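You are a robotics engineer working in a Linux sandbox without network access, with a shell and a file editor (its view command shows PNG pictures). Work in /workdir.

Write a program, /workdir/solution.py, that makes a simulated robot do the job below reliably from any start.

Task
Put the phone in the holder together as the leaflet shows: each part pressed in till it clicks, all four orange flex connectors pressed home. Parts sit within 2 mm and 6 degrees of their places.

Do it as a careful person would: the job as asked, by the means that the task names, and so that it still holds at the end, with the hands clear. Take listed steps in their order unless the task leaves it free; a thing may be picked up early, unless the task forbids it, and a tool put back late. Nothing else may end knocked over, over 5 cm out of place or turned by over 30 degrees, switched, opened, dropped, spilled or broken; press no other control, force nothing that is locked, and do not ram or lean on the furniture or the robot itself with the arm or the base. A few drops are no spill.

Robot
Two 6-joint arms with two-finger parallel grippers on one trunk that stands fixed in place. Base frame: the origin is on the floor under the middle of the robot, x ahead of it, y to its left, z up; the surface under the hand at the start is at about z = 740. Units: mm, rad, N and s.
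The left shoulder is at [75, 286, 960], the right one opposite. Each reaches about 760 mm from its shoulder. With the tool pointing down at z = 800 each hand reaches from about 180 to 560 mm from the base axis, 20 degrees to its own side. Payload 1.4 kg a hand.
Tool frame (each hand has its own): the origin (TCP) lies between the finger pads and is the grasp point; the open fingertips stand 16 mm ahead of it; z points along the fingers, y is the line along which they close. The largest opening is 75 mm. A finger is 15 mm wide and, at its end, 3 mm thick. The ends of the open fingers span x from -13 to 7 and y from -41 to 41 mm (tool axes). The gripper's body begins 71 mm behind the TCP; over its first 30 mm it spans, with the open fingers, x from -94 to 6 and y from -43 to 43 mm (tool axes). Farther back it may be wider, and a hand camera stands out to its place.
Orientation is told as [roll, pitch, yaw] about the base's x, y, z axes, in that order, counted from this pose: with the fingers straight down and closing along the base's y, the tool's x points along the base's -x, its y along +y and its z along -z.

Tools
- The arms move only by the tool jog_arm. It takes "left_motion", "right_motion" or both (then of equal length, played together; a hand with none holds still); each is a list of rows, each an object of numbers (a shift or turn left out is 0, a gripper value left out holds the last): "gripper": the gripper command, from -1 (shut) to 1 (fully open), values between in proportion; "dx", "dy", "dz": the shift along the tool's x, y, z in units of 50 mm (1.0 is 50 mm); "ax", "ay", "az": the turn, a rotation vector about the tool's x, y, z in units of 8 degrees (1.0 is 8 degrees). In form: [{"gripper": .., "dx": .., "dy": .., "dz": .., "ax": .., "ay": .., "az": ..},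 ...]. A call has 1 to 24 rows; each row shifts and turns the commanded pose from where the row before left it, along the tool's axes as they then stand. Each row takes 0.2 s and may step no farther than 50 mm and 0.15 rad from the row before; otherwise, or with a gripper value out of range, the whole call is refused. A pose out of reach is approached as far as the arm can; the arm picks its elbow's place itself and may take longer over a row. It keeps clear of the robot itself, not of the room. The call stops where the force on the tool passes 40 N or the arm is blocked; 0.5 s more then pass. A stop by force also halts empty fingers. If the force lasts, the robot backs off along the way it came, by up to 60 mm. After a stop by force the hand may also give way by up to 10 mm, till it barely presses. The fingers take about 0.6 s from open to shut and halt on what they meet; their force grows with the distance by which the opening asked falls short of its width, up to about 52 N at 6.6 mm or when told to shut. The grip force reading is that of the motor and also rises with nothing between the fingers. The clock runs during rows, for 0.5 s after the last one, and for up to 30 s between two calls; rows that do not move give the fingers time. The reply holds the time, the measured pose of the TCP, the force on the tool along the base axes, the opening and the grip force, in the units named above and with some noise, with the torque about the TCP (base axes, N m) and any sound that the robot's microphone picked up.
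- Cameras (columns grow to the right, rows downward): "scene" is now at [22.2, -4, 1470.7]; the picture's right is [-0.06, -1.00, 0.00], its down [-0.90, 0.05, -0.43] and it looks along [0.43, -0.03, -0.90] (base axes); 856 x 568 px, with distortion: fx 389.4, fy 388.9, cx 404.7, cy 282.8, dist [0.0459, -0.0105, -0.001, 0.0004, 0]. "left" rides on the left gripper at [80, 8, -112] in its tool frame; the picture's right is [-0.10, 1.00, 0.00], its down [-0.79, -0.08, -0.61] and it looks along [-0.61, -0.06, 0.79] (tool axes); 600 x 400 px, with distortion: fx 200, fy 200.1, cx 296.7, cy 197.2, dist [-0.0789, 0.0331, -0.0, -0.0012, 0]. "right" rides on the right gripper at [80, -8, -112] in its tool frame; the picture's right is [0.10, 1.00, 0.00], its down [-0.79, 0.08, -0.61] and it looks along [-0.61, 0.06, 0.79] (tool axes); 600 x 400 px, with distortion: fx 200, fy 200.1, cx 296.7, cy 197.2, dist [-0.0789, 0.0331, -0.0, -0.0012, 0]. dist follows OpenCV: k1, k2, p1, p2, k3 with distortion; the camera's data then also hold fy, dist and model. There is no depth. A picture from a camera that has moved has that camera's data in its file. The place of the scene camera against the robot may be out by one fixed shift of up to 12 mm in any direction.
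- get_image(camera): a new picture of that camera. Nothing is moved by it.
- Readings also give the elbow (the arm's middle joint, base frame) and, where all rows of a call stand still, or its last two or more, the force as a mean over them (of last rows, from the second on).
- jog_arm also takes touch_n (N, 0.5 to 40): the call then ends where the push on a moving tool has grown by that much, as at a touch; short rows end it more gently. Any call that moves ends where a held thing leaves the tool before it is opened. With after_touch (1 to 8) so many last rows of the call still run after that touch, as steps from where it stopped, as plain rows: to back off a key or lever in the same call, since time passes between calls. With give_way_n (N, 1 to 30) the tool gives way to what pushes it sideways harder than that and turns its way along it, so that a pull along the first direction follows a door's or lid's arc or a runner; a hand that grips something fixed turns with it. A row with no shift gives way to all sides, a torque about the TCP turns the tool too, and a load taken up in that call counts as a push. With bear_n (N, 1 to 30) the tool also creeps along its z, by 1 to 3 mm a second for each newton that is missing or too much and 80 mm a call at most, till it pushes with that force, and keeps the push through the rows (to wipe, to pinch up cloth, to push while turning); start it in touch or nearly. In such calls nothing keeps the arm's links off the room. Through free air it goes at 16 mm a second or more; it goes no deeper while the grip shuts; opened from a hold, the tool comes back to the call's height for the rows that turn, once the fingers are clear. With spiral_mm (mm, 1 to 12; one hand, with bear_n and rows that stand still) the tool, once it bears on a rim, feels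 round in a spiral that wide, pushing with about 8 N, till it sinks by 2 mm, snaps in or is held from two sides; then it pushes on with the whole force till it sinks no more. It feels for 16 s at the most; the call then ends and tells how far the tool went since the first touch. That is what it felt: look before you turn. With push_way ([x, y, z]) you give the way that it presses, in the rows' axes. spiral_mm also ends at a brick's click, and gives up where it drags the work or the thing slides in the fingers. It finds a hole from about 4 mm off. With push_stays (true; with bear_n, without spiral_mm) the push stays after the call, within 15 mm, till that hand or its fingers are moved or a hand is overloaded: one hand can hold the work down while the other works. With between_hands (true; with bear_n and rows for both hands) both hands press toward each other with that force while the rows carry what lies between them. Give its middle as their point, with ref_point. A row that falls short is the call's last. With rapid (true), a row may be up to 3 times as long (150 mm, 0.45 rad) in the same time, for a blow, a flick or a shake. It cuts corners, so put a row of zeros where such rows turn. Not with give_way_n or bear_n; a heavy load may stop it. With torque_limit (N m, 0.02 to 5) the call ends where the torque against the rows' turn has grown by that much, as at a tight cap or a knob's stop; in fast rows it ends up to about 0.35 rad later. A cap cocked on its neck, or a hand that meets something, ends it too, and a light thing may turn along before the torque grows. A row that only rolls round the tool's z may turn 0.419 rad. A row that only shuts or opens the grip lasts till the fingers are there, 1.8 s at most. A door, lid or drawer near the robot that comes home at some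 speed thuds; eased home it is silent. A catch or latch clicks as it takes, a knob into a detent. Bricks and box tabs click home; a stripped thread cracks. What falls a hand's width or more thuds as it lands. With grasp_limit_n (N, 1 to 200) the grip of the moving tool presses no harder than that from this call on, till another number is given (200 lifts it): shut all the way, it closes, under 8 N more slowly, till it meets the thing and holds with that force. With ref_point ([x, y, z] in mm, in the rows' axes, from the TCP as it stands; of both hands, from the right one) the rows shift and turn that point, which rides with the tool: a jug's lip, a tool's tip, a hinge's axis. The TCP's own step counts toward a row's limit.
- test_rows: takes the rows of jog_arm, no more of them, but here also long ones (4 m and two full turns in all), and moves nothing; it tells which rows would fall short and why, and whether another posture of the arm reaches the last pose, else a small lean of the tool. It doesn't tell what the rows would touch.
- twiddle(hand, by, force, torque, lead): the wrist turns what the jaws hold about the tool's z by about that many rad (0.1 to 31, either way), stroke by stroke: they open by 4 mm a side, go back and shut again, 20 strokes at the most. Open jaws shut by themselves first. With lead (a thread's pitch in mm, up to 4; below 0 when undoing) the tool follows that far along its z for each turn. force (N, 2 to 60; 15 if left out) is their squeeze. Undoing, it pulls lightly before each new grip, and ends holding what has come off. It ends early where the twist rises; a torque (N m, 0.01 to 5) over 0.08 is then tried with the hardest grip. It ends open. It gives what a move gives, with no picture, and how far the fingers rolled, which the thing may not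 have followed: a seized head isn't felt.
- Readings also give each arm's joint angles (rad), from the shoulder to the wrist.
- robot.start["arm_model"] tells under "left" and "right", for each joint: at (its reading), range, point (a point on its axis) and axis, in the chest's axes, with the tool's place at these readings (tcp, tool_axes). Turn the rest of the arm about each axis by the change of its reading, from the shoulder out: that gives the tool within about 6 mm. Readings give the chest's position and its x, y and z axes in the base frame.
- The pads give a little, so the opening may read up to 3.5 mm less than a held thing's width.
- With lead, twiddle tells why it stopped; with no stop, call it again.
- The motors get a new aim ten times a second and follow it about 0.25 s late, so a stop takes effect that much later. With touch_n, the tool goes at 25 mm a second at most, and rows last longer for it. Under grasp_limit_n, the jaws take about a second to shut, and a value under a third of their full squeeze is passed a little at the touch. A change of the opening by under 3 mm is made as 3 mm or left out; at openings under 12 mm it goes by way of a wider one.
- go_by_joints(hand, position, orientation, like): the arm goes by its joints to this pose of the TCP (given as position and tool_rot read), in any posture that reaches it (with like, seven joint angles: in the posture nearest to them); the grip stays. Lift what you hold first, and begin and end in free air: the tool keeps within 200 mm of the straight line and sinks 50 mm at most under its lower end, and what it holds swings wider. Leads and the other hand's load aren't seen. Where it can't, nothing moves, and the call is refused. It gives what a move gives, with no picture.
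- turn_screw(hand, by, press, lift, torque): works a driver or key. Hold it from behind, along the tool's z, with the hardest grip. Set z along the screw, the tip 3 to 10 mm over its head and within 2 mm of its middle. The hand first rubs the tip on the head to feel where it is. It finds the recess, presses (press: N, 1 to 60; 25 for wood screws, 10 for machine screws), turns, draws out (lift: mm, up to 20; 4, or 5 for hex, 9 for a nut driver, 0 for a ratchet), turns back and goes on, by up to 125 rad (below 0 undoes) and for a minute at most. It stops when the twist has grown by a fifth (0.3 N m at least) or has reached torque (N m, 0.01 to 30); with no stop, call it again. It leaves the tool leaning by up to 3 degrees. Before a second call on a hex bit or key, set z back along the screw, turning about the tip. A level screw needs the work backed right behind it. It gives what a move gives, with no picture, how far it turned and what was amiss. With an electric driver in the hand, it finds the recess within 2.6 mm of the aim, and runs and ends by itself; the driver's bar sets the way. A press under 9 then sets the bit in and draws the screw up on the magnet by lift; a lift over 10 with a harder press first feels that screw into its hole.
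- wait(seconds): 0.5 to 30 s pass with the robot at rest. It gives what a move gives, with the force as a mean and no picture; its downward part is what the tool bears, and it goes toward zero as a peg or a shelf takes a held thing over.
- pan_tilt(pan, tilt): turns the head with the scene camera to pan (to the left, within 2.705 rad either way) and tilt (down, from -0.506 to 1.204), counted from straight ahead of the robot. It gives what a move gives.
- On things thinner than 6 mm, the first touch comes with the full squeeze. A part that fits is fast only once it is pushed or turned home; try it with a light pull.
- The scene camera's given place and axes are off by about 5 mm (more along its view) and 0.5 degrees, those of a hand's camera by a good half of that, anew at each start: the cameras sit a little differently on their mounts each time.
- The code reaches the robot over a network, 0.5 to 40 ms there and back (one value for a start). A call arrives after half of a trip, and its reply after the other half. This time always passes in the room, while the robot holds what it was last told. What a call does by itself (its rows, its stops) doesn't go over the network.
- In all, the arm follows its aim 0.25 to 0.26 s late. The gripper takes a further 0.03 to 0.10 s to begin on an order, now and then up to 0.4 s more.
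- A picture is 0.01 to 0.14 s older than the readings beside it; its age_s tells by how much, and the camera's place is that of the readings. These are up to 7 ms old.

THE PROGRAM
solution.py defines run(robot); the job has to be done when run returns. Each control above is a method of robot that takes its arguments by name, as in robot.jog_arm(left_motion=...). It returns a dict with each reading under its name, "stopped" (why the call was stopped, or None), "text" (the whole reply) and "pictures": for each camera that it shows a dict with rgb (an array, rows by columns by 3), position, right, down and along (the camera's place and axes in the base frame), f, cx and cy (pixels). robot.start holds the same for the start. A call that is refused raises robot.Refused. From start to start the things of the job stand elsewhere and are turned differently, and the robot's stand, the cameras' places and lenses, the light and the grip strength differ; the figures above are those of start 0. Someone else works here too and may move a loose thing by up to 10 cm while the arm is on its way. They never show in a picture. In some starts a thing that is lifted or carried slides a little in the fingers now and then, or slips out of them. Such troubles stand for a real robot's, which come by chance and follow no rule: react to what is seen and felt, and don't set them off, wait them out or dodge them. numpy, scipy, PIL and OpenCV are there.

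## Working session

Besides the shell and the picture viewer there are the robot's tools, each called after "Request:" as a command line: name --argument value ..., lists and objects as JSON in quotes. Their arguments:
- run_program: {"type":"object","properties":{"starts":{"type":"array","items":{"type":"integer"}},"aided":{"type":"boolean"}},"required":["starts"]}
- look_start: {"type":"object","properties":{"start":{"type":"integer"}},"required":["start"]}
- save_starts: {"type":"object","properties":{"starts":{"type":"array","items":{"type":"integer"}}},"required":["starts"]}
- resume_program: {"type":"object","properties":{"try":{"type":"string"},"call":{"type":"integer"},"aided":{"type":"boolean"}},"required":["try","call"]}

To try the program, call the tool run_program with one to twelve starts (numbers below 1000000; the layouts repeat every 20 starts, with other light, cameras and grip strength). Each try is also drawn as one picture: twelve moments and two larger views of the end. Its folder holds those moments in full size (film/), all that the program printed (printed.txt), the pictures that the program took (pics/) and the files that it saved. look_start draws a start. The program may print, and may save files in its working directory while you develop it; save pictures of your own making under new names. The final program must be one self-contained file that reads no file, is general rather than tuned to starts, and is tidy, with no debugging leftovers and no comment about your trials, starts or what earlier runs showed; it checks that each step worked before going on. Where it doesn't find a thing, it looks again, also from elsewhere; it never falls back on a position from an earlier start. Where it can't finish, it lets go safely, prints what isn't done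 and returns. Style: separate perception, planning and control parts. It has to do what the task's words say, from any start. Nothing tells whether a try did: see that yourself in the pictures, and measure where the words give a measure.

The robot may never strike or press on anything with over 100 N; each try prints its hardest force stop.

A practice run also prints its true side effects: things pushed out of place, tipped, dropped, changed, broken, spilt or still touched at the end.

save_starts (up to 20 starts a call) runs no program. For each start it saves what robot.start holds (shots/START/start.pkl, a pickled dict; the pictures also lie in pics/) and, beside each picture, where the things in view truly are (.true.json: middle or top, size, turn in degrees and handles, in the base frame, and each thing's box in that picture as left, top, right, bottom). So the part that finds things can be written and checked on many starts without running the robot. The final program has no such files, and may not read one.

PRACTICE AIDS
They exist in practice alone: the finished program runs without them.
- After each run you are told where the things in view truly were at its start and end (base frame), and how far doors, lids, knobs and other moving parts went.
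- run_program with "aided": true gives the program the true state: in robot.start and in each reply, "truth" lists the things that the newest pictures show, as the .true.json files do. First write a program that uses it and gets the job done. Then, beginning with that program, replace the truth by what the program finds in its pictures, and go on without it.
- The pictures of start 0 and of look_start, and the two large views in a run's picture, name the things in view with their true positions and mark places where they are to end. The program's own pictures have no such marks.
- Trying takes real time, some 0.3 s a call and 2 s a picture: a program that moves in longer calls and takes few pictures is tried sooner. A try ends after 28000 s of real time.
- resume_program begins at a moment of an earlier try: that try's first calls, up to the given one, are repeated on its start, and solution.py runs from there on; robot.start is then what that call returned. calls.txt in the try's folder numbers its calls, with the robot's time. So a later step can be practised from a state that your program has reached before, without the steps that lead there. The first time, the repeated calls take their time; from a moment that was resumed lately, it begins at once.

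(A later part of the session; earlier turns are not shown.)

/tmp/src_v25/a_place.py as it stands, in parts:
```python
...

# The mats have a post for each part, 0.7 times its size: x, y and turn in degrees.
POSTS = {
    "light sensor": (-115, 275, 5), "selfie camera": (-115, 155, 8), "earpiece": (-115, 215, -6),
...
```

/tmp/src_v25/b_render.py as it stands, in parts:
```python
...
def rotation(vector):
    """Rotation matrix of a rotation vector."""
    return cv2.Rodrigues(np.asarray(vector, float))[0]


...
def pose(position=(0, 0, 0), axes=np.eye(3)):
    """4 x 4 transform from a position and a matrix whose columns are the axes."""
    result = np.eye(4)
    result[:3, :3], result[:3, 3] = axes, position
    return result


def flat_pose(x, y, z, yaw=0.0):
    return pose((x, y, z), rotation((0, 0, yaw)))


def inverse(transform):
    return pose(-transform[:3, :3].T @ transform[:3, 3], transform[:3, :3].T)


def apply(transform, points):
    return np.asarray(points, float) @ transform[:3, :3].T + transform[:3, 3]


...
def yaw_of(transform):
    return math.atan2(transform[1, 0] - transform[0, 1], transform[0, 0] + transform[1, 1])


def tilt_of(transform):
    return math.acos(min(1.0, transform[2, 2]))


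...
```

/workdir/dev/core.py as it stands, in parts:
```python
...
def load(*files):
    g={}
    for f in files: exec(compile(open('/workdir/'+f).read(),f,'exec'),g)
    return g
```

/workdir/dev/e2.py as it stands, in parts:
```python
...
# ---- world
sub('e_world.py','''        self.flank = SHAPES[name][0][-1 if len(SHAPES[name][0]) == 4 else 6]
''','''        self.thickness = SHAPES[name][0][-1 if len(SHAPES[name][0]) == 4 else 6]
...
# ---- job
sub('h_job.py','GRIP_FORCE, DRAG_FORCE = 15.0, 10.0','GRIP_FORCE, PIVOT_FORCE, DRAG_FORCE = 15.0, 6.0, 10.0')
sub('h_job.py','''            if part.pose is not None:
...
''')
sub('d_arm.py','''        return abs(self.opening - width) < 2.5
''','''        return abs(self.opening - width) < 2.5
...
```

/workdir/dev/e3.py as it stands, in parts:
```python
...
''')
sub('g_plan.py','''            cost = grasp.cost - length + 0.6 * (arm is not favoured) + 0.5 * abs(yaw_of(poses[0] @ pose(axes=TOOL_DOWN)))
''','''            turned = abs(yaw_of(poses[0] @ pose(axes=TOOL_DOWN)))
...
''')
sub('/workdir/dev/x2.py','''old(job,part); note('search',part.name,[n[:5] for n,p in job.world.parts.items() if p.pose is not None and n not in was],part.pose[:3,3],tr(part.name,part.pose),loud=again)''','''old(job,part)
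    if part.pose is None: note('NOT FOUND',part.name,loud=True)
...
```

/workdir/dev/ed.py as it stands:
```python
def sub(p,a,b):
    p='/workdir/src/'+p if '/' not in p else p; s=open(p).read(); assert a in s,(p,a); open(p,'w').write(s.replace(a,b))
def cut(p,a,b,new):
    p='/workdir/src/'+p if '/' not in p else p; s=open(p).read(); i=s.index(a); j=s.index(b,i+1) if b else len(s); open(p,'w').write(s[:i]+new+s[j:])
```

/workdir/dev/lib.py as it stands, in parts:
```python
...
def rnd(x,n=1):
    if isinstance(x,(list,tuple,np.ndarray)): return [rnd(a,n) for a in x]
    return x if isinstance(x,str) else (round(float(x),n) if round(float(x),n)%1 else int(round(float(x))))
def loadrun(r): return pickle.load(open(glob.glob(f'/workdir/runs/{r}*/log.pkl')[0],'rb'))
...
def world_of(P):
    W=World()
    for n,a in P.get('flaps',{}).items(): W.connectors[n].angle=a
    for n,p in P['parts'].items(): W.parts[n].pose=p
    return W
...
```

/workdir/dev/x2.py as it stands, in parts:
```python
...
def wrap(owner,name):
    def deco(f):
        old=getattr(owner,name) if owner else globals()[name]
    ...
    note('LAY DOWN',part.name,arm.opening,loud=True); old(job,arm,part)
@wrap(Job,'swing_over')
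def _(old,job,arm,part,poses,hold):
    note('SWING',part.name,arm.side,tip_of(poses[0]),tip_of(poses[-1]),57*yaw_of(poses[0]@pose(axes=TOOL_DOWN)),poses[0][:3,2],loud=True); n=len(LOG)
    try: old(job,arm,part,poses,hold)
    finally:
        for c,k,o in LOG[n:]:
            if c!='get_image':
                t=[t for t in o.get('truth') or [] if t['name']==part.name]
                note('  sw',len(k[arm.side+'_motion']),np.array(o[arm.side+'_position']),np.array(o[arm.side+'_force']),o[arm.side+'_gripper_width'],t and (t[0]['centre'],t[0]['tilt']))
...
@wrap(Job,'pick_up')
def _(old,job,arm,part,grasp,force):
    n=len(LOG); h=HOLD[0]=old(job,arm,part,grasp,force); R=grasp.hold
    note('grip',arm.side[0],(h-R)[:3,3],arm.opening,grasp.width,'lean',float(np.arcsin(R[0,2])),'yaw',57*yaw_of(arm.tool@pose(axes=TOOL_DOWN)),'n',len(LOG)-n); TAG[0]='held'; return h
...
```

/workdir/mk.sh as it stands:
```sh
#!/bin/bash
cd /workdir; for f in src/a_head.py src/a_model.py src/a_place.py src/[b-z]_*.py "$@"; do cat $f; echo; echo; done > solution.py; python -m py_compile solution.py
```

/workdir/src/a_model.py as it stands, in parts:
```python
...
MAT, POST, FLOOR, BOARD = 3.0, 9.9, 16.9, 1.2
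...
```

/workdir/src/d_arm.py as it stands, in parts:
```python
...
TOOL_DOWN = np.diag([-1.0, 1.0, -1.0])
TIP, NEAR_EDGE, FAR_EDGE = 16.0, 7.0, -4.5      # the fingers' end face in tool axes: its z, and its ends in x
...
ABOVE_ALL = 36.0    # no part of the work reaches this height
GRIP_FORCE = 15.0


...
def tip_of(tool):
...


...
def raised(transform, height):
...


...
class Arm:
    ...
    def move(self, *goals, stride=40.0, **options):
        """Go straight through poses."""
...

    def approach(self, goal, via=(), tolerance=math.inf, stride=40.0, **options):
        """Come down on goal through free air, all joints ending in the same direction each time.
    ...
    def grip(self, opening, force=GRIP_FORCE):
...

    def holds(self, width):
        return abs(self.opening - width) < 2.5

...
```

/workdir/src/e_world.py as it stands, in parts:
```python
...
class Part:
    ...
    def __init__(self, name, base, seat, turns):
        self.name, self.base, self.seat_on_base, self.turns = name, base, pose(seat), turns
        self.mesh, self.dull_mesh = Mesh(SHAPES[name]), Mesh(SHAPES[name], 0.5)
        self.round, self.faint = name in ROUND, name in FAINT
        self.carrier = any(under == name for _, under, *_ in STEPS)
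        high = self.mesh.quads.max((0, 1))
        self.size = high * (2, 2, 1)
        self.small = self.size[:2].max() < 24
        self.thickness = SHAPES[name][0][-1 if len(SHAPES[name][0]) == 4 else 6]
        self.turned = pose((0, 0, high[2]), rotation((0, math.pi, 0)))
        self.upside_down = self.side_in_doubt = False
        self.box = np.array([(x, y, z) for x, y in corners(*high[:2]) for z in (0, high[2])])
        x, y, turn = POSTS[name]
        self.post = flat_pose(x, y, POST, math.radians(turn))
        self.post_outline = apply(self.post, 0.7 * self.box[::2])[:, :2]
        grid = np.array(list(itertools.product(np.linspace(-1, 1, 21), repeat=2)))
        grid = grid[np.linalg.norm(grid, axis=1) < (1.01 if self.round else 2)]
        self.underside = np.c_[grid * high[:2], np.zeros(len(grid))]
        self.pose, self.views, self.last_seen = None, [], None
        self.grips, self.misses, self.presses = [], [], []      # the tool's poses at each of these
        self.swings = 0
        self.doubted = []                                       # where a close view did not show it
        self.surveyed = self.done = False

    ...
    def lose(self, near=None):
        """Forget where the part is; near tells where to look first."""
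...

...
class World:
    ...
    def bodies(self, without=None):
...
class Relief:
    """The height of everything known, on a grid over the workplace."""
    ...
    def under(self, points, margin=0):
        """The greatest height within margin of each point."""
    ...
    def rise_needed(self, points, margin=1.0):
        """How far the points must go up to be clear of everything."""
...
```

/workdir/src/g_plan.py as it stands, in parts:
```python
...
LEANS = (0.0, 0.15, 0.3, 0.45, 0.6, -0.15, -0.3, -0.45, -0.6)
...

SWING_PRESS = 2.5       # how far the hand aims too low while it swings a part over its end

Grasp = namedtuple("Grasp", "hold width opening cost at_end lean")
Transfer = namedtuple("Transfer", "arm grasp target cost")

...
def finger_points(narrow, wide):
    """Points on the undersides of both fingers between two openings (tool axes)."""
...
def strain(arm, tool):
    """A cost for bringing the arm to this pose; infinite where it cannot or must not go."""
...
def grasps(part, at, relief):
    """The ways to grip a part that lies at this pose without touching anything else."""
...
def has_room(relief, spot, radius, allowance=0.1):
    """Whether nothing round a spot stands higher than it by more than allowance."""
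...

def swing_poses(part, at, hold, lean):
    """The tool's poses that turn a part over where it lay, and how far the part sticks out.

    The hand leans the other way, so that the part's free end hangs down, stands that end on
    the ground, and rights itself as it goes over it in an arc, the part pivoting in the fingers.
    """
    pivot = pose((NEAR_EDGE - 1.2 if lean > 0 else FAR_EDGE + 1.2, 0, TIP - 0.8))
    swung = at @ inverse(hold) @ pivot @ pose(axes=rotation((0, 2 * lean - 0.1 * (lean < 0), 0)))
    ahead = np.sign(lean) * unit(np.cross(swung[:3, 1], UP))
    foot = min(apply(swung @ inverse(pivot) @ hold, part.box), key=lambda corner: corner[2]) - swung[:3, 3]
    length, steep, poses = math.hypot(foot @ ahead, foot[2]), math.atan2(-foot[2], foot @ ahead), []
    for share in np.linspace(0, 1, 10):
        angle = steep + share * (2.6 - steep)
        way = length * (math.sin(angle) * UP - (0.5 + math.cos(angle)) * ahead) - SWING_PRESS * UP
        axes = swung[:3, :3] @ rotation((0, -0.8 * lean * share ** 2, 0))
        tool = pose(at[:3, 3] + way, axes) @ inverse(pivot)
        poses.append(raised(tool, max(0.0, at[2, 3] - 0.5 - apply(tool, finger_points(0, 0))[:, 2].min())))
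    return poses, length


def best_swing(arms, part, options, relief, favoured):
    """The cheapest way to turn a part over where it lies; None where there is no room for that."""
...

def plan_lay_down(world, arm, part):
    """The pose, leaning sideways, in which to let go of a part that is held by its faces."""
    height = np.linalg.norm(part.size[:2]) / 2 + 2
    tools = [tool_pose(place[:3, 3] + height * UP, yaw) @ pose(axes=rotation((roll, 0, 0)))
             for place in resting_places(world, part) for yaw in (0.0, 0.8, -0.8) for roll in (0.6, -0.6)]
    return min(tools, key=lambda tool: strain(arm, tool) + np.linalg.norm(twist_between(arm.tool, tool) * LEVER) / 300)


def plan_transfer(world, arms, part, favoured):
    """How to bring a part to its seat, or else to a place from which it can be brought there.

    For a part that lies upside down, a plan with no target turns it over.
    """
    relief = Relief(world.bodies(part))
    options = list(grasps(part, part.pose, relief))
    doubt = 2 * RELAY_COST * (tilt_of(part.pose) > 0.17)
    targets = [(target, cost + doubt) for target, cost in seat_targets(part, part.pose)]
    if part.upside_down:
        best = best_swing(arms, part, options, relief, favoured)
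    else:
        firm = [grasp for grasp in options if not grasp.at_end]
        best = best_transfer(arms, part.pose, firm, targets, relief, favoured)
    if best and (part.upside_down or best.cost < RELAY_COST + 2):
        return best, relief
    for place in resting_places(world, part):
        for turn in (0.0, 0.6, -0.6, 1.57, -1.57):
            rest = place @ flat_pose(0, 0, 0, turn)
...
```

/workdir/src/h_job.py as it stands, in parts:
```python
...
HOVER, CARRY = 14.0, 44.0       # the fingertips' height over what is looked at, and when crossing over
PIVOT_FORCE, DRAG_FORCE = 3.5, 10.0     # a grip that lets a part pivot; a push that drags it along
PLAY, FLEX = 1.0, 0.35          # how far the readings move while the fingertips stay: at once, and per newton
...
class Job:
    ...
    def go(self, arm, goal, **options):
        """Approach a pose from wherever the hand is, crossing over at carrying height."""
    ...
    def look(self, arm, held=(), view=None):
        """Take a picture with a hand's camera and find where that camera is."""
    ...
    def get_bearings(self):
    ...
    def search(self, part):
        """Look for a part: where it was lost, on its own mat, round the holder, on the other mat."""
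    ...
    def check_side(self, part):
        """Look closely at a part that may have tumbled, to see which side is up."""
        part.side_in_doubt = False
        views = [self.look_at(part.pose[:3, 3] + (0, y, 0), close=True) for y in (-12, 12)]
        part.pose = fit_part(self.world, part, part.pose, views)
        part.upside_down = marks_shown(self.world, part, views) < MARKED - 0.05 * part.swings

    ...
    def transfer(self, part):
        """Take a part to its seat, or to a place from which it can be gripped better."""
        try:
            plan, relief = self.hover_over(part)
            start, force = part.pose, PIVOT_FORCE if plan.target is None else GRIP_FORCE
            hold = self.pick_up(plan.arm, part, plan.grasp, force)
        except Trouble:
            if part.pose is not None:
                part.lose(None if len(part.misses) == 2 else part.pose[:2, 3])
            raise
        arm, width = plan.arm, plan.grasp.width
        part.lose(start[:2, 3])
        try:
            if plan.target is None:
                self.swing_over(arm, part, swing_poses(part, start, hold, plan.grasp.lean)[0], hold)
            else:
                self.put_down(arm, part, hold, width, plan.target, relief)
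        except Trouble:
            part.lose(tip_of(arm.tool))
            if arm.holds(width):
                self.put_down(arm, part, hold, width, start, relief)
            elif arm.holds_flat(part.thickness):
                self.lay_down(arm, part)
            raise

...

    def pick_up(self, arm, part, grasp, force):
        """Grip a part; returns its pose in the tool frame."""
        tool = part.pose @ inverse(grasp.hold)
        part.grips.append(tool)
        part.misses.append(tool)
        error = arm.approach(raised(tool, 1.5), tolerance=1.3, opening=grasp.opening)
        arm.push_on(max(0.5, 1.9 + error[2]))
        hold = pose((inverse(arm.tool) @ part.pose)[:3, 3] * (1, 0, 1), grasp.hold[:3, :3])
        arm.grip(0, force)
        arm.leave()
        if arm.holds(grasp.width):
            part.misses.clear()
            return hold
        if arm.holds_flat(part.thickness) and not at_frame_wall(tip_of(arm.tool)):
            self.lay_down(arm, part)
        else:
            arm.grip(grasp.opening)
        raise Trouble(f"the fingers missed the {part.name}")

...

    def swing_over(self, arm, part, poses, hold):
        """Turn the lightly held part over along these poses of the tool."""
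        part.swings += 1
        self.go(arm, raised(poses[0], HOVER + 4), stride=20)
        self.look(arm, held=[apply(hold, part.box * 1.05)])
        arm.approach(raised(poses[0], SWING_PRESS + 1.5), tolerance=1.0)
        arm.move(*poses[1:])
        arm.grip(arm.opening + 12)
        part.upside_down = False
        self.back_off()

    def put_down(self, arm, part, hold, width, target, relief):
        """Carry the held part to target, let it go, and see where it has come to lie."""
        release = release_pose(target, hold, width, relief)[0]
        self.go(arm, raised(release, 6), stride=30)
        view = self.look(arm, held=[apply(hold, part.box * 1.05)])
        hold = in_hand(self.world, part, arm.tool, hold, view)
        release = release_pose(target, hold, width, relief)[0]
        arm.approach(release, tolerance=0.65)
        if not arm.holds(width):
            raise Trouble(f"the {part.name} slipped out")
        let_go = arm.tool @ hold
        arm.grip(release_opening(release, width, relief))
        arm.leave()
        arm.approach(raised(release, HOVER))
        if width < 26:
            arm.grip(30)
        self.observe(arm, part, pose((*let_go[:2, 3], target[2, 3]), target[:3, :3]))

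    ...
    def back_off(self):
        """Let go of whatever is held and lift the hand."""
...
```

```bash
cd /workdir && grep -v "TRUE" runs/045_start520/notes.txt | awk '$1>=115 && $1<=235' | cut -c1-130; grep -v TRUE runs/045_start521/notes.txt | awk '$1>=100 && $1<=135' | cut -c1-130; awk '$1>=139 && $1<=200' runs/045_start524/notes.txt | cut -c1-130
```

```text
123 c58 p16 hover tin shie [-85.1 253.6 3] [-0.1 -0.4 0 0.3] 0.89 T[0.1 0.4 0] y-0 t0/0
128 c61 p16 grip l [-0.1 0 0.4] 8.8 10.0 lean -0.6 yaw -86.9 n 3
128 c61 p16 SWING tin shield left [-85.3 260 10.1] [-84.7 243 6.2] -87.2 [0 0.6 -0.8]
137 c65 p17 held [1.7 0.4 -0.5 0 0.8 0.6] T[-0.2 0.3 0.5] y2 t69/69
147 c71 p17   sw 24 [298.7 257.2 792] [-0.7 -0.7 3] 9.5 ([290.0, 262.0, 768.0], 69)
147 c71 p17   sw 2 [298.7 256.6 789.1] [-1.9 1 2.7] 9.5 ([290.0, 262.0, 765.0], 69)
147 c71 p17   sw 8 [298.7 256.7 788.9] [-2.5 3 2.9] 9.5 ([290.0, 263.0, 765.0], 69)
147 c71 p17   sw 6 [298.5 257.2 776.8] [-0.8 2.3 2.7] 9.5 ([290.0, 263.0, 753.0], 69)
147 c71 p17   sw 8 [298.3 255.8 776.8] [0.2 0.8 2.5] 9.5 ([290.0, 261.0, 753.0], 69)
147 c71 p17   sw 10 [292.5 256.9 768.5] [3.1 -1 0.7] 9.5 ([290.0, 255.0, 749.0], 41)
147 c71 p17   sw 1 [293.8 249.7 764.5] [3.3 -1.3 -3.8] 21.6 ([289.0, 258.0, 744.0], 0)
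147 c71 p17   sw 1 [294 249 764.4] [3.1 -1.4 -2.8] 25.7 ([289.0, 258.0, 744.0], 0)
147 c71 p17   sw 5 [295.5 250.6 801.6] [0.5 -0.7 -3.2] 25.7 ([289.0, 258.0, 744.0], 0)
164 c78 p19 hover tin shie [-86.7 257.8 3] [0.3 -0.2 0 0.9] 0.91 T[-0.3 0.2 0] y-1 t0/0
171 c82 p19 grip l [0.3 0 0.2] 8.8 10.0 lean -0.6 yaw -85.5 n 4
171 c82 p19 SWING tin shield left [-87.1 263.8 9.6] [-86 247.4 6] -85.6 [0 0.6 -0.8]
180 c86 p20 held [0.6 0.4 -0.2 0.1 0.3 0.4] T[0.1 0 1] y3 t70/69
190 c92 p20   sw 24 [294.4 260.4 789.4] [-1.8 1.6 3.2] 8.8 ([286.0, 265.0, 766.0], 69)
190 c92 p20   sw 2 [295.5 259.9 787] [-0.5 1.7 2.7] 8.8 ([287.0, 265.0, 764.0], 69)
190 c92 p20   sw 8 [297.4 261.1 789.1] [-0.8 2.3 1.7] 8.8 ([289.0, 267.0, 766.0], 70)
190 c92 p20   sw 6 [296.6 261 776.8] [-2.2 3.3 2.7] 8.8 ([288.0, 267.0, 753.0], 70)
190 c92 p20   sw 8 [296.1 259.6 775.3] [-0.9 1.2 2.9] 8.8 ([288.0, 265.0, 752.0], 69)
190 c92 p20   sw 10 [290.9 260.5 768.7] [2.3 -1.4 2.7] 8.8 ([288.0, 258.0, 749.0], 45)
190 c92 p20   sw 1 [293.3 253.8 765.6] [-0.1 -0.4 -0.5] 20.9 ([287.0, 262.0, 744.0], 0)
190 c92 p20   sw 1 [293.1 253.4 765.6] [-0.7 0.5 1.6] 24.8 ([287.0, 262.0, 744.0], 0)
190 c92 p20   sw 5 [294.8 254.6 801.7] [-0.5 0.7 -2.4] 24.8 ([287.0, 262.0, 744.0], 0)
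207 c101 p23 hover main cam [-48.7 268.6 3] [0.3 0.6 0 0.2] 0.54 T[-0.3 -0.6 -0.2] y-0 t0/0
214 c105 p23 grip l [0.7 0 0.1] 11.6 12.0 lean -0.6 yaw 16.3 n 4
214 c105 p23 SWING main camera left [-50.5 268.1 7.5] [-39.5 271.3 4.7] 16.2 [-0.5 -0.2 -0.8]
221 c108 p24 held [0.3 0.4 -1.2 -0.5 -1.1 0.8] T[1.2 0 -0.5] y2 t68/69
229 c113 p24   sw 22 [334.8 271.7 779.3] [-0.1 1.1 1.8] 11.6 ([323.0, 269.0, 754.0], 68)
229 c113 p24   sw 8 [335.9 269.8 787.4] [-0.3 1.4 2.4] 11.6 ([324.0, 266.0, 762.0], 68)
229 c113 p24   sw 6 [334.2 270.5 774.8] [-1.6 0.3 2.1] 11.6 ([322.0, 267.0, 750.0], 69)
229 c113 p24   sw 10 [326.5 271.2 768.4] [1.5 0.3 1] 11.6 ([323.0, 269.0, 748.0], 38)
229 c113 p24   sw 1 [338.3 271.9 763] [5.5 0.2 -2.5] 23.6 ([321.0, 268.0, 745.0], 0)
229 c113 p24   sw 1 [338.7 272 762.8] [5 1.1 -3] 27.5 ([321.0, 268.0, 745.0], 0)
229 c113 p24   sw 5 [340.7 272.3 802.5] [2.3 -0.5 -2.7] 27.5 ([321.0, 268.0, 745.0], 0)
107 c48 p14 hover tin shie [-38.4 243.7 3] [-0.4 -0.3 0 -0.4] 0.88 T[0.4 0.3 0] y0 t0/0
111 c51 p14 grip l [0 0 0.3] 9.8 10.0 lean -0.6 yaw -76.9 n 3
111 c51 p14 SWING tin shield left [-39.7 249.9 9.9] [-36.1 233.4 6.1] -77.0 [-0.1 0.6 -0.8]
120 c55 p15 held [-0.1 1 -2.8 -0.4 0 0.5] T[0.3 -0.8 -2] y-2 t70/69
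128 c60 p15   sw 24 [483.8 342.4 786.9] [-8.4 2.4 2.7] 9.8 ([485.0, 350.0, 771.0], 69)
128 c60 p15   sw 4 [484.7 342.8 777.7] [-6.8 1.7 1.8] 9.8 ([486.0, 352.0, 762.0], 70)
128 c60 p15   sw 8 [482.9 343.8 778.6] [-5.4 2.9 1.5] 9.8 ([484.0, 353.0, 762.0], 70)
128 c60 p15   sw 6 [484.1 342.7 767.6] [-5.2 2.2 1.6] 9.8 ([485.0, 352.0, 751.0], 70)
128 c60 p15   sw 10 [485.4 344 766.7] [7 1 1.9] 9.8 ([485.0, 352.0, 751.0], 66)
128 c60 p15   sw 1 [489 334.6 762.4] [1.7 0.9 -0.4] 21.8 ([484.0, 358.0, 744.0], 0)
128 c60 p15   sw 1 [488.2 334.4 760.7] [7.4 -0.3 -1.9] 25.7 ([484.0, 358.0, 744.0], 0)
128 c60 p15   sw 5 [487.3 334.7 797.6] [0.1 -0.1 -2.8] 25.7 ([484.0, 358.0, 744.0], 0)
139 c64 p16 TRUE tin shield [-41 201 4] -85.0 0
148 c68 p17 hover tin shie [-41 201 3] [0 0 0 -2.7] 0.90 T[0 0 0] y3 t0/0
153 c71 p17 LAY DOWN tin shield 1.0
162 c74 p17 TROUBLE the fingers missed the tin shield
171 c79 p18 TRUE tin shield [-41 201 4] -85.0 0
179 c82 p19 GONE tin shield T?
179 c82 p19 TROUBLE the tin shield is no longer where it was
190 c88 p20 TRUE tin shield [-41 201 4] -85.0 0
197 c91 p21 TRUE main camera [26 221 5] -65.0 0
```

```bash
cd /workdir && python - <<'EOF'
import pickle,numpy as np,cv2
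LOG,PICS=pickle.load(open('runs/045_start524/log.pkl','rb'))
for i in range(66,84):
    c,k,o=LOG[i]
    t=[(t['centre'],t['tilt']) for t in o.get('truth') or [] if t['name']=='tin shield']
    if c=='get_image': print(i,'img',len(o.get('truth') or []),t); continue
    rows=k.get('left_motion',[])
    print(i,o['clock'],len(rows),[round(r['gripper'],2) for r in rows if 'gripper' in r],k.get('grasp_limit_n'),o['left_position'],o['left_tool_rot'],o['left_gripper_width'],o['left_gripper_force'],o['left_force'],t)
ims=[PICS[k]['pic']['rgb'] for k in (17,18,19,20)]
cv2.imwrite('/tmp/a.png',np.vstack([np.hstack(ims[:2]),np.hstack(ims[2:])])[...,::-1])
EOF
```

```text
66 148.5 8 [-0.31] None [432.4, 159.6, 774.4] [0.009, -0.613, -1.471] 26.7 0.0 [-0.3, 0.8, 3.0] [([435.0, 151.0, 744.0], 0)]
67 img 16 [([435.0, 151.0, 744.0], 0)]
68 150.6 6 [-0.49] None [432.9, 159.8, 760.9] [0.011, -0.602, -1.519] 20.7 0.0 [-3.5, 2.0, 4.5] [([435.0, 151.0, 744.0], 0)]
69 151.4 1 [] None [433.0, 159.9, 760.6] [0.009, -0.602, -1.519] 20.6 0.0 [-6.9, 2.6, 6.9] [([435.0, 151.0, 744.0], 0)]
70 153.0 1 [-1.0] 3.5 [437.3, 159.9, 761.6] [0.028, -0.604, -1.526] 1.0 52.0 [-1.0, 2.6, 7.1] [([441.0, 147.0, 748.0], 89)]
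71 158.2 22 [] None [351.7, 5.9, 766.1] [-0.597, -0.012, -0.783] 2.0 6.1 [-3.2, 1.1, 2.4] [([353.0, -1.0, 749.0], 124)]
72 160.4 8 [] None [350.1, 6.0, 765.8] [-0.599, -0.01, -0.782] 2.0 5.5 [2.9, -0.6, 0.0] [([352.0, -1.0, 749.0], 124)]
73 161.8 1 [-0.2] 15.0 [351.1, 5.3, 765.9] [-0.598, -0.014, -0.782] 30.0 0.1 [-6.0, 3.9, 3.1] []
74 163.1 1 [-0.09] 15.0 [351.4, 5.3, 766.4] [-0.598, -0.016, -0.782] 33.9 0.1 [0.7, 0.1, 1.1] []
75 164.7 5 [] None [352.8, 6.2, 795.6] [-0.598, -0.014, -0.78] 33.9 0.2 [2.8, -1.3, -3.8] []
76 168.7 17 [1.0] None [375.8, -6.2, 809.0] [-0.025, -0.019, 0.021] 74.8 0.0 [0.0, 0.6, 1.7] []
77 170.8 8 [1.0] None [376.6, -4.6, 804.1] [-0.019, -0.021, 0.021] 74.8 0.0 [-0.3, -0.1, 2.5] []
78 img 0 []
79 176.4 21 [-0.31] None [431.6, 161.2, 775.7] [0.009, -0.606, -1.47] 26.7 0.1 [-0.3, 1.5, 2.8] []
80 178.6 8 [-0.31] None [432.3, 159.7, 774.2] [0.012, -0.613, -1.473] 26.7 0.1 [1.5, 0.9, 1.6] []
81 img 0 []
82 179.9 1 [-0.18] 15.0 [432.5, 159.5, 773.8] [0.01, -0.611, -1.47] 30.7 0.0 [-4.1, 1.8, 1.7] []
83 181.3 4 [] None [433.2, 160.0, 796.2] [0.002, -0.609, -1.464] 30.7 0.0 [0.5, 0.1, -3.7] []
```

View /tmp/a.png

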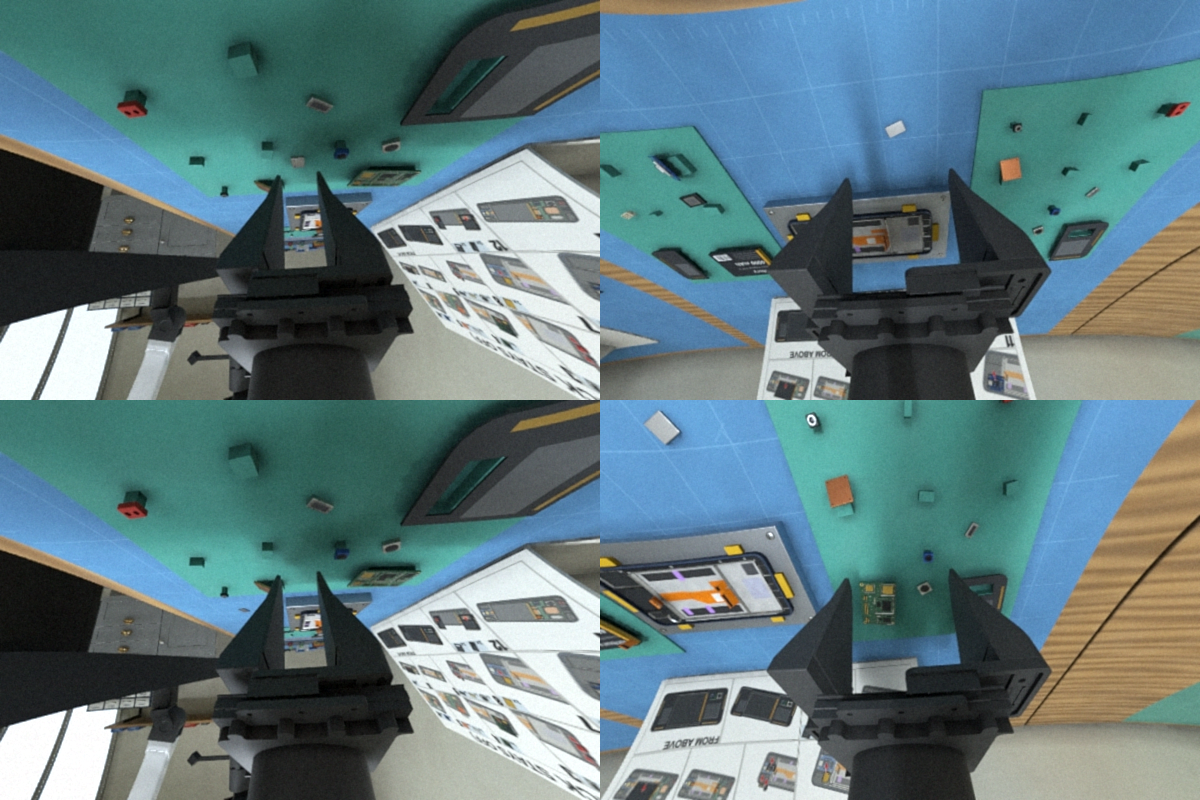

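```bash
cd /workdir && python - <<'EOF'
import sys; sys.path.insert(0,'dev')
from ed import *
cut('g_plan.py','def swing_poses','def plan_lay_down','''def hanging(part, grasp):
    """For a hand that leans the other way than it gripped: its pose with the pads' middle at the
    origin, and how far the part's free end then hangs down."""
    pads = (NEAR_EDGE - 1.2 if grasp.lean > 0 else FAR_EDGE + 1.2, 0, TIP - 0.8)
    tool = pose(axes=rotation((0, grasp.lean, 0)) @ TOOL_DOWN) @ inverse(pose(pads))
    return tool, -apply(tool @ grasp.hold, part.box)[:, 2].min()


def sweeps(world, part, grasp, relief):
    """The ways to turn the held part over, each as a cost and the tool's poses.

    The fingers pass astride a free post, which folds the part's hanging end back.
    """
    tool, depth = hanging(part, grasp)
    low, way = POST + 1 + part.flank / 2, math.copysign(1, grasp.lean)
    high = max(low, MAT + 2.5 + depth)
    for owner, quarter in itertools.product(world.parts.values(), (0, 1, -1)):
        along, across = np.roll(POST_SHARE * owner.size[:2], quarter) / 2
        post, room = flat_pose(*owner.post[:2, 3], 0, yaw_of(owner.post) + quarter * math.pi / 2), grasp.width / 2
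        path = [(-along - depth / 2 - 6, high), (-along, high), (depth - along, low), (along + depth + 12, low)]
        if room > across + 0.8 and relief.under(owner.post[:3, 3]) < POST + 0.1:
            poses = [post @ pose((way * ahead, 0, height)) @ tool for ahead, height in path]
            fingers = np.concatenate([apply(at, finger_points(grasp.width, grasp.width)) for at in poses])
            landing = apply(post, (way * (along + depth + 10), 0, MAT))
            if relief.rise_needed(fingers, 0) < 0 and has_room(relief, landing, depth + 4):
                yield 0.5 * abs(quarter) + 1.5 * max(0.0, 3.5 - room + across), poses


def best_turn_over(world, arms, part, options, relief, favoured):
    """The way to grip a part and sweep it over a post, or None."""
    def cost(choice):
        arm, grasp = choice
        return grasp.cost - min(hanging(part, grasp)[1], 7) - min(grasp.width, 11) + 0.6 * (arm is not favoured)

    steep = [grasp for grasp in options if abs(grasp.lean) == max(LEANS)]
    for arm, grasp in sorted(itertools.product(arms, steep), key=cost):
        if strain(arm, part.pose @ inverse(grasp.hold)) < 2:
            for _, poses in sorted(sweeps(world, part, grasp, relief), key=lambda sweep: sweep[0]):
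                if poses[0][1, 3] * arm.sign > 0 and strain(arm, poses[0]) + strain(arm, poses[-1]) < 2:
                    return Transfer(arm, grasp, None, 0.0, poses)
    return None


''')
sub('g_plan.py','''SWING_PRESS = 2.5       # how far the hand aims too low while it swings a part over its end

''','')
sub('g_plan.py','Transfer = namedtuple("Transfer", "arm grasp target cost")','Transfer = namedtuple("Transfer", "arm grasp target cost sweep", defaults=[None])')
sub('g_plan.py','best = best_swing(arms, part, options, relief, favoured)','best = best_turn_over(world, arms, part, options, relief, favoured)')
sub('g_plan.py','a plan with no target turns it over','a plan with a sweep turns it over')
sub('e_world.py','apply(self.post, 0.7 * self.box[::2])','apply(self.post, POST_SHARE * self.box[::2])')
sub('a_place.py','''# The mats have a post for each part, 0.7 times its size: x, y and turn in degrees.
''','''# The mats have a post for each part, a share of its size: x, y and turn in degrees.
POST_SHARE = 0.7
''')
cut('h_job.py','    def swing_over','    def put_down','''    def turn_over(self, arm, part, hold, sweep):
        """Sweep the lightly held part over a post along these poses of the tool, and let it go."""
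        part.sweeps += 1
        self.go(arm, raised(sweep[0], HOVER + 4), stride=20)
        self.look(arm, held=[apply(hold, part.box * 1.05)])
        arm.approach(sweep[0], tolerance=1.0)
        arm.move(*sweep[1:], stride=4, rest=3)
        arm.grip(arm.opening + 12)
        part.upside_down = False
        part.lose(tip_of(sweep[-1]))
        self.back_off()

''')
sub('h_job.py','''            start, force = part.pose, PIVOT_FORCE if plan.target is None else GRIP_FORCE
            hold = self.pick_up(plan.arm, part, plan.grasp, force)''','''            start, hold = part.pose, self.pick_up(plan.arm, part, plan.grasp, lightly=bool(plan.sweep))''')
sub('h_job.py','''            if plan.target is None:
                self.swing_over(arm, part, swing_poses(part, start, hold, plan.grasp.lean)[0], hold)''','''            if plan.sweep:
                self.turn_over(arm, part, hold, plan.sweep)''')
sub('h_job.py','def pick_up(self, arm, part, grasp, force):','def pick_up(self, arm, part, grasp, lightly):')
sub('h_job.py','''        arm.grip(0, force)
''','''        if lightly:
            arm.grip_lightly(grasp.width, grasp.opening)
        else:
            arm.grip(0)
''')
sub('h_job.py','0.05 * part.swings','0.05 * part.sweeps')
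sub('e_world.py','self.swings = 0','self.sweeps = 0')
sub('h_job.py','PIVOT_FORCE, DRAG_FORCE = 3.5, 10.0     # a grip that lets a part pivot; a push that drags it along','DRAG_FORCE = 10.0')
sub('d_arm.py','GRIP_FORCE = 15.0\n','GRIP_FORCE, PIVOT_FORCE = 15.0, 3.0     # a firm grip, and one in which a part can pivot\n')
sub('d_arm.py','''    def holds(self, width):''','''    def grip_lightly(self, width, opening):
        """Grip a part so that it can pivot; start over where the jaws stall or bite too hard."""
        for attempt in range(4):
            if attempt:
                self.grip(opening)
            self.grip(0, PIVOT_FORCE)
            if -0.7 < self.opening - width < 0.3 or self.opening < width - 2.5:
                return

    def holds(self, width):''')
sub('/workdir/dev/x2.py','''def _(old,job,arm,part,grasp,force):
    n=len(LOG); h=HOLD[0]=old(job,arm,part,grasp,force)''','''def _(old,job,arm,part,grasp,lightly):
    n=len(LOG); h=HOLD[0]=old(job,arm,part,grasp,lightly)''')
sub('/workdir/dev/x2.py',"""@wrap(Job,'swing_over')
def _(old,job,arm,part,poses,hold):""","""@wrap(Job,'turn_over')
def _(old,job,arm,part,hold,poses):""")
sub('/workdir/dev/x2.py',"try: old(job,arm,part,poses,hold)","try: old(job,arm,part,hold,poses)")
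EOF
./mk.sh; cat > dev/t6.py <<'EOF'
from lib import *
import time
LOG,PICS=loadrun('041_start417'); P=PICS[14]; W=world_of(P)
for name in ('tin shield','selfie camera','earpiece','main camera','loudspeaker','vibration motor','port board'):
    p=W.parts[name]; p.pose=flat_pose(-90,0,0,0.2); p.upside_down=True
    rel=Relief(W.bodies(p)); opts=[g for g in grasps(p,p.pose,rel) if abs(g.lean)==0.6]
    opts.sort(key=lambda g:g.cost-min(hanging(p,g)[1],7)-min(g.width,11))
    for g in opts[:2]:
        t=time.time(); S=sorted(sweeps(W,p,g,rel),key=lambda s:s[0]); print(name,g.lean,g.width,rnd(hanging(p,g)[1]),len(S),rnd(time.time()-t,2))
        if S:
            c,poses=S[0]; print('  ',rnd(c),[rnd(tip_of(t)) for t in poses],rnd(poses[0][:3,2],2),'low',rnd(sorted(apply(poses[0]@g.hold,p.box).tolist(),key=lambda c:c[2])[:2]), rnd(57*tilt_of(poses[0]@g.hold)))
    p.upside_down=False; p.pose=None
EOF
cd dev; python t6.py
```

```text
tin shield 0.6 16.0 7.2 18 0.03
   0 [[-122.4, -228.7, 8.8], [-112.9, -229.9, 8.8], [-105.7, -230.8, 8], [-83.4, -233.5, 8]] [-0.56, 0.07, -0.83] low [[-124.1, -220.5, 5.5], [-126.1, -236.3, 5.5]] 68.4
tin shield 0.6 16.0 7.2 18 0.01
   0 [[-122.4, -228.7, 8.8], [-112.9, -229.9, 8.8], [-105.7, -230.8, 8], [-83.4, -233.5, 8]] [-0.56, 0.07, -0.83] low [[-126.1, -236.3, 5.5], [-124.1, -220.5, 5.5]] 68.4
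selfie camera 0.6 6.0 6.3 6 0.02
   3.9 [[-122.9, 274.3, 8.6], [-113.8, 275.1, 8.6], [-107.5, 275.7, 8.6], [-89.3, 277.2, 8.6]] [-0.56, -0.05, -0.83] low [[-127.5, 276.9, 6.2], [-126.9, 270.9, 6.2]] 68.4
selfie camera 0.6 6.0 6.3 6 0
   3.9 [[-122.9, 274.3, 8.6], [-113.8, 275.1, 8.6], [-107.5, 275.7, 8.6], [-89.3, 277.2, 8.6]] [-0.56, -0.05, -0.83] low [[-126.9, 270.9, 6.2], [-127.5, 276.9, 6.2]] 68.4
earpiece 0.6 13.0 6.2 21 0.03
   0 [[-122.9, 274.3, 8.5], [-113.8, 275.1, 8.5], [-107.6, 275.6, 8.5], [-89.4, 277.2, 8.5]] [-0.56, -0.05, -0.83] low [[-126.4, 267.5, 6.2], [-127.6, 280.4, 6.2]] 68.4
earpiece 0.6 13.0 6.2 21 0.01
   0 [[-122.9, 274.3, 8.5], [-113.8, 275.1, 8.5], [-107.6, 275.6, 8.5], [-89.4, 277.2, 8.5]] [-0.56, -0.05, -0.83] low [[-126.4, 267.5, 6.2], [-127.6, 280.4, 6.2]] 68.4
main camera 0.6 12.0 7.9 19 0.02
   0 [[-123.7, 274.2, 9.5], [-113.8, 275.1, 9.5], [-105.9, 275.8, 9.1], [-87.7, 277.4, 9.1]] [-0.56, -0.05, -0.83] low [[-128.5, 279.8, 5.5], [-127.5, 267.9, 5.5]] 68.4
main camera 0.6 12.0 7.9 19 0.01
   0 [[-123.7, 274.2, 9.5], [-113.8, 275.1, 9.5], [-105.9, 275.8, 9.1], [-87.7, 277.4, 9.1]] [-0.56, -0.05, -0.83] low [[-127.5, 267.9, 5.5], [-128.5, 279.8, 5.5]] 68.4
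loudspeaker 0.6 23.0 8.9 27 0.03
   0 [[-123.2, 153.9, 10.5], [-112.8, 155.3, 10.5], [-103.9, 156.6, 8.8], [-87.9, 158.8, 8.8]] [-0.56, -0.08, -0.83] low [[-128.3, 164.7, 5.5], [-125.1, 142, 5.5]] 68.4
loudspeaker 0.6 15.0 12.7 17 0.01
   0 [[-123.4, -287, 14.2], [-111.1, -287, 14.2], [-98.4, -287, 8.8], [-79.6, -287, 8.8]] [-0.56, 0, -0.83] low [[-125.6, -294.5, 5.5], [-125.6, -279.5, 5.5]] 68.4
vibration motor 0.6 9.807852804032304 8 12 0.02
   1.5 [[-113.9, 147.3, 9.5], [-115.3, 157.2, 9.5], [-116.4, 165.1, 8.5], [-118.7, 181.2, 8.5]] [0.08, -0.56, -0.83] low [[-115.2, 143.8, 5.5], [-115.6, 146.6, 6.6]] 68.4
vibration motor 0.6 9.807852804032304 8 12 0.01
   1.5 [[-113.9, 147.3, 9.5], [-115.3, 157.2, 9.5], [-116.4, 165.1, 8.5], [-118.7, 181.2, 8.5]] [0.08, -0.56, -0.83] low [[-111.7, 144.3, 5.5], [-112.1, 147.1, 6.6]] 68.4
port board 0.6 27.0 14.1 24 0.03
   0 [[-74.7, 287.9, 15.6], [-61.9, 290, 15.6], [-48, 292.3, 8.8], [-27.9, 295.7, 8.8]] [-0.56, -0.09, -0.83] low [[-78.5, 300.9, 5.5], [-74.1, 274.3, 5.5]] 68.4
port board 0.6 26.0 14.5 23 0.02
   0 [[-75, 287.8, 16.1], [-61.9, 290, 16.1], [-47.5, 292.4, 8.8], [-27.4, 295.8, 8.8]] [-0.56, -0.09, -0.83] low [[-74.2, 274.8, 5.5], [-78.5, 300.4, 5.5]] 68.4
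```

```bash
cd /workdir && cat > dev/x5.py <<'EOF'
def assemble(job):
    job.get_bearings()
    x=job.robot.origin
    names={(376,0):["tin shield","light sensor"],(526,100):["main camera","brass shield"],(476,-50):["loudspeaker","selfie camera"],(376,100):["earphone jack","copper shield"]}.get(x,["earpiece","port board"])
    for name in names:
        part=job.world.parts[name]
        try:
            if part.pose is None: job.search(part)
            part.grips.append(pose()); part.upside_down=True; part.sweeps=0
            for i in range(14):
                try:
                    if part.pose is None:
                        job.search(part)
                        if part.pose is None: break
                    elif part.side_in_doubt and part.sweeps: job.check_side(part)
                    elif part.upside_down or not part.sweeps:
                        keep=part.turned; part.upside_down=True
                        if not part.sweeps: part.turned=pose()
                        try: job.transfer(part)
                        finally:
                            part.turned=keep
                            if not part.sweeps: part.upside_down=False
                    else: break
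                except Trouble: job.back_off()
                if part.sweeps>3: break
        except Trouble: job.back_off()
Job.assemble=assemble
EOF
./mk.sh dev/x2.py dev/x5.py
```

```text
(no output)
```

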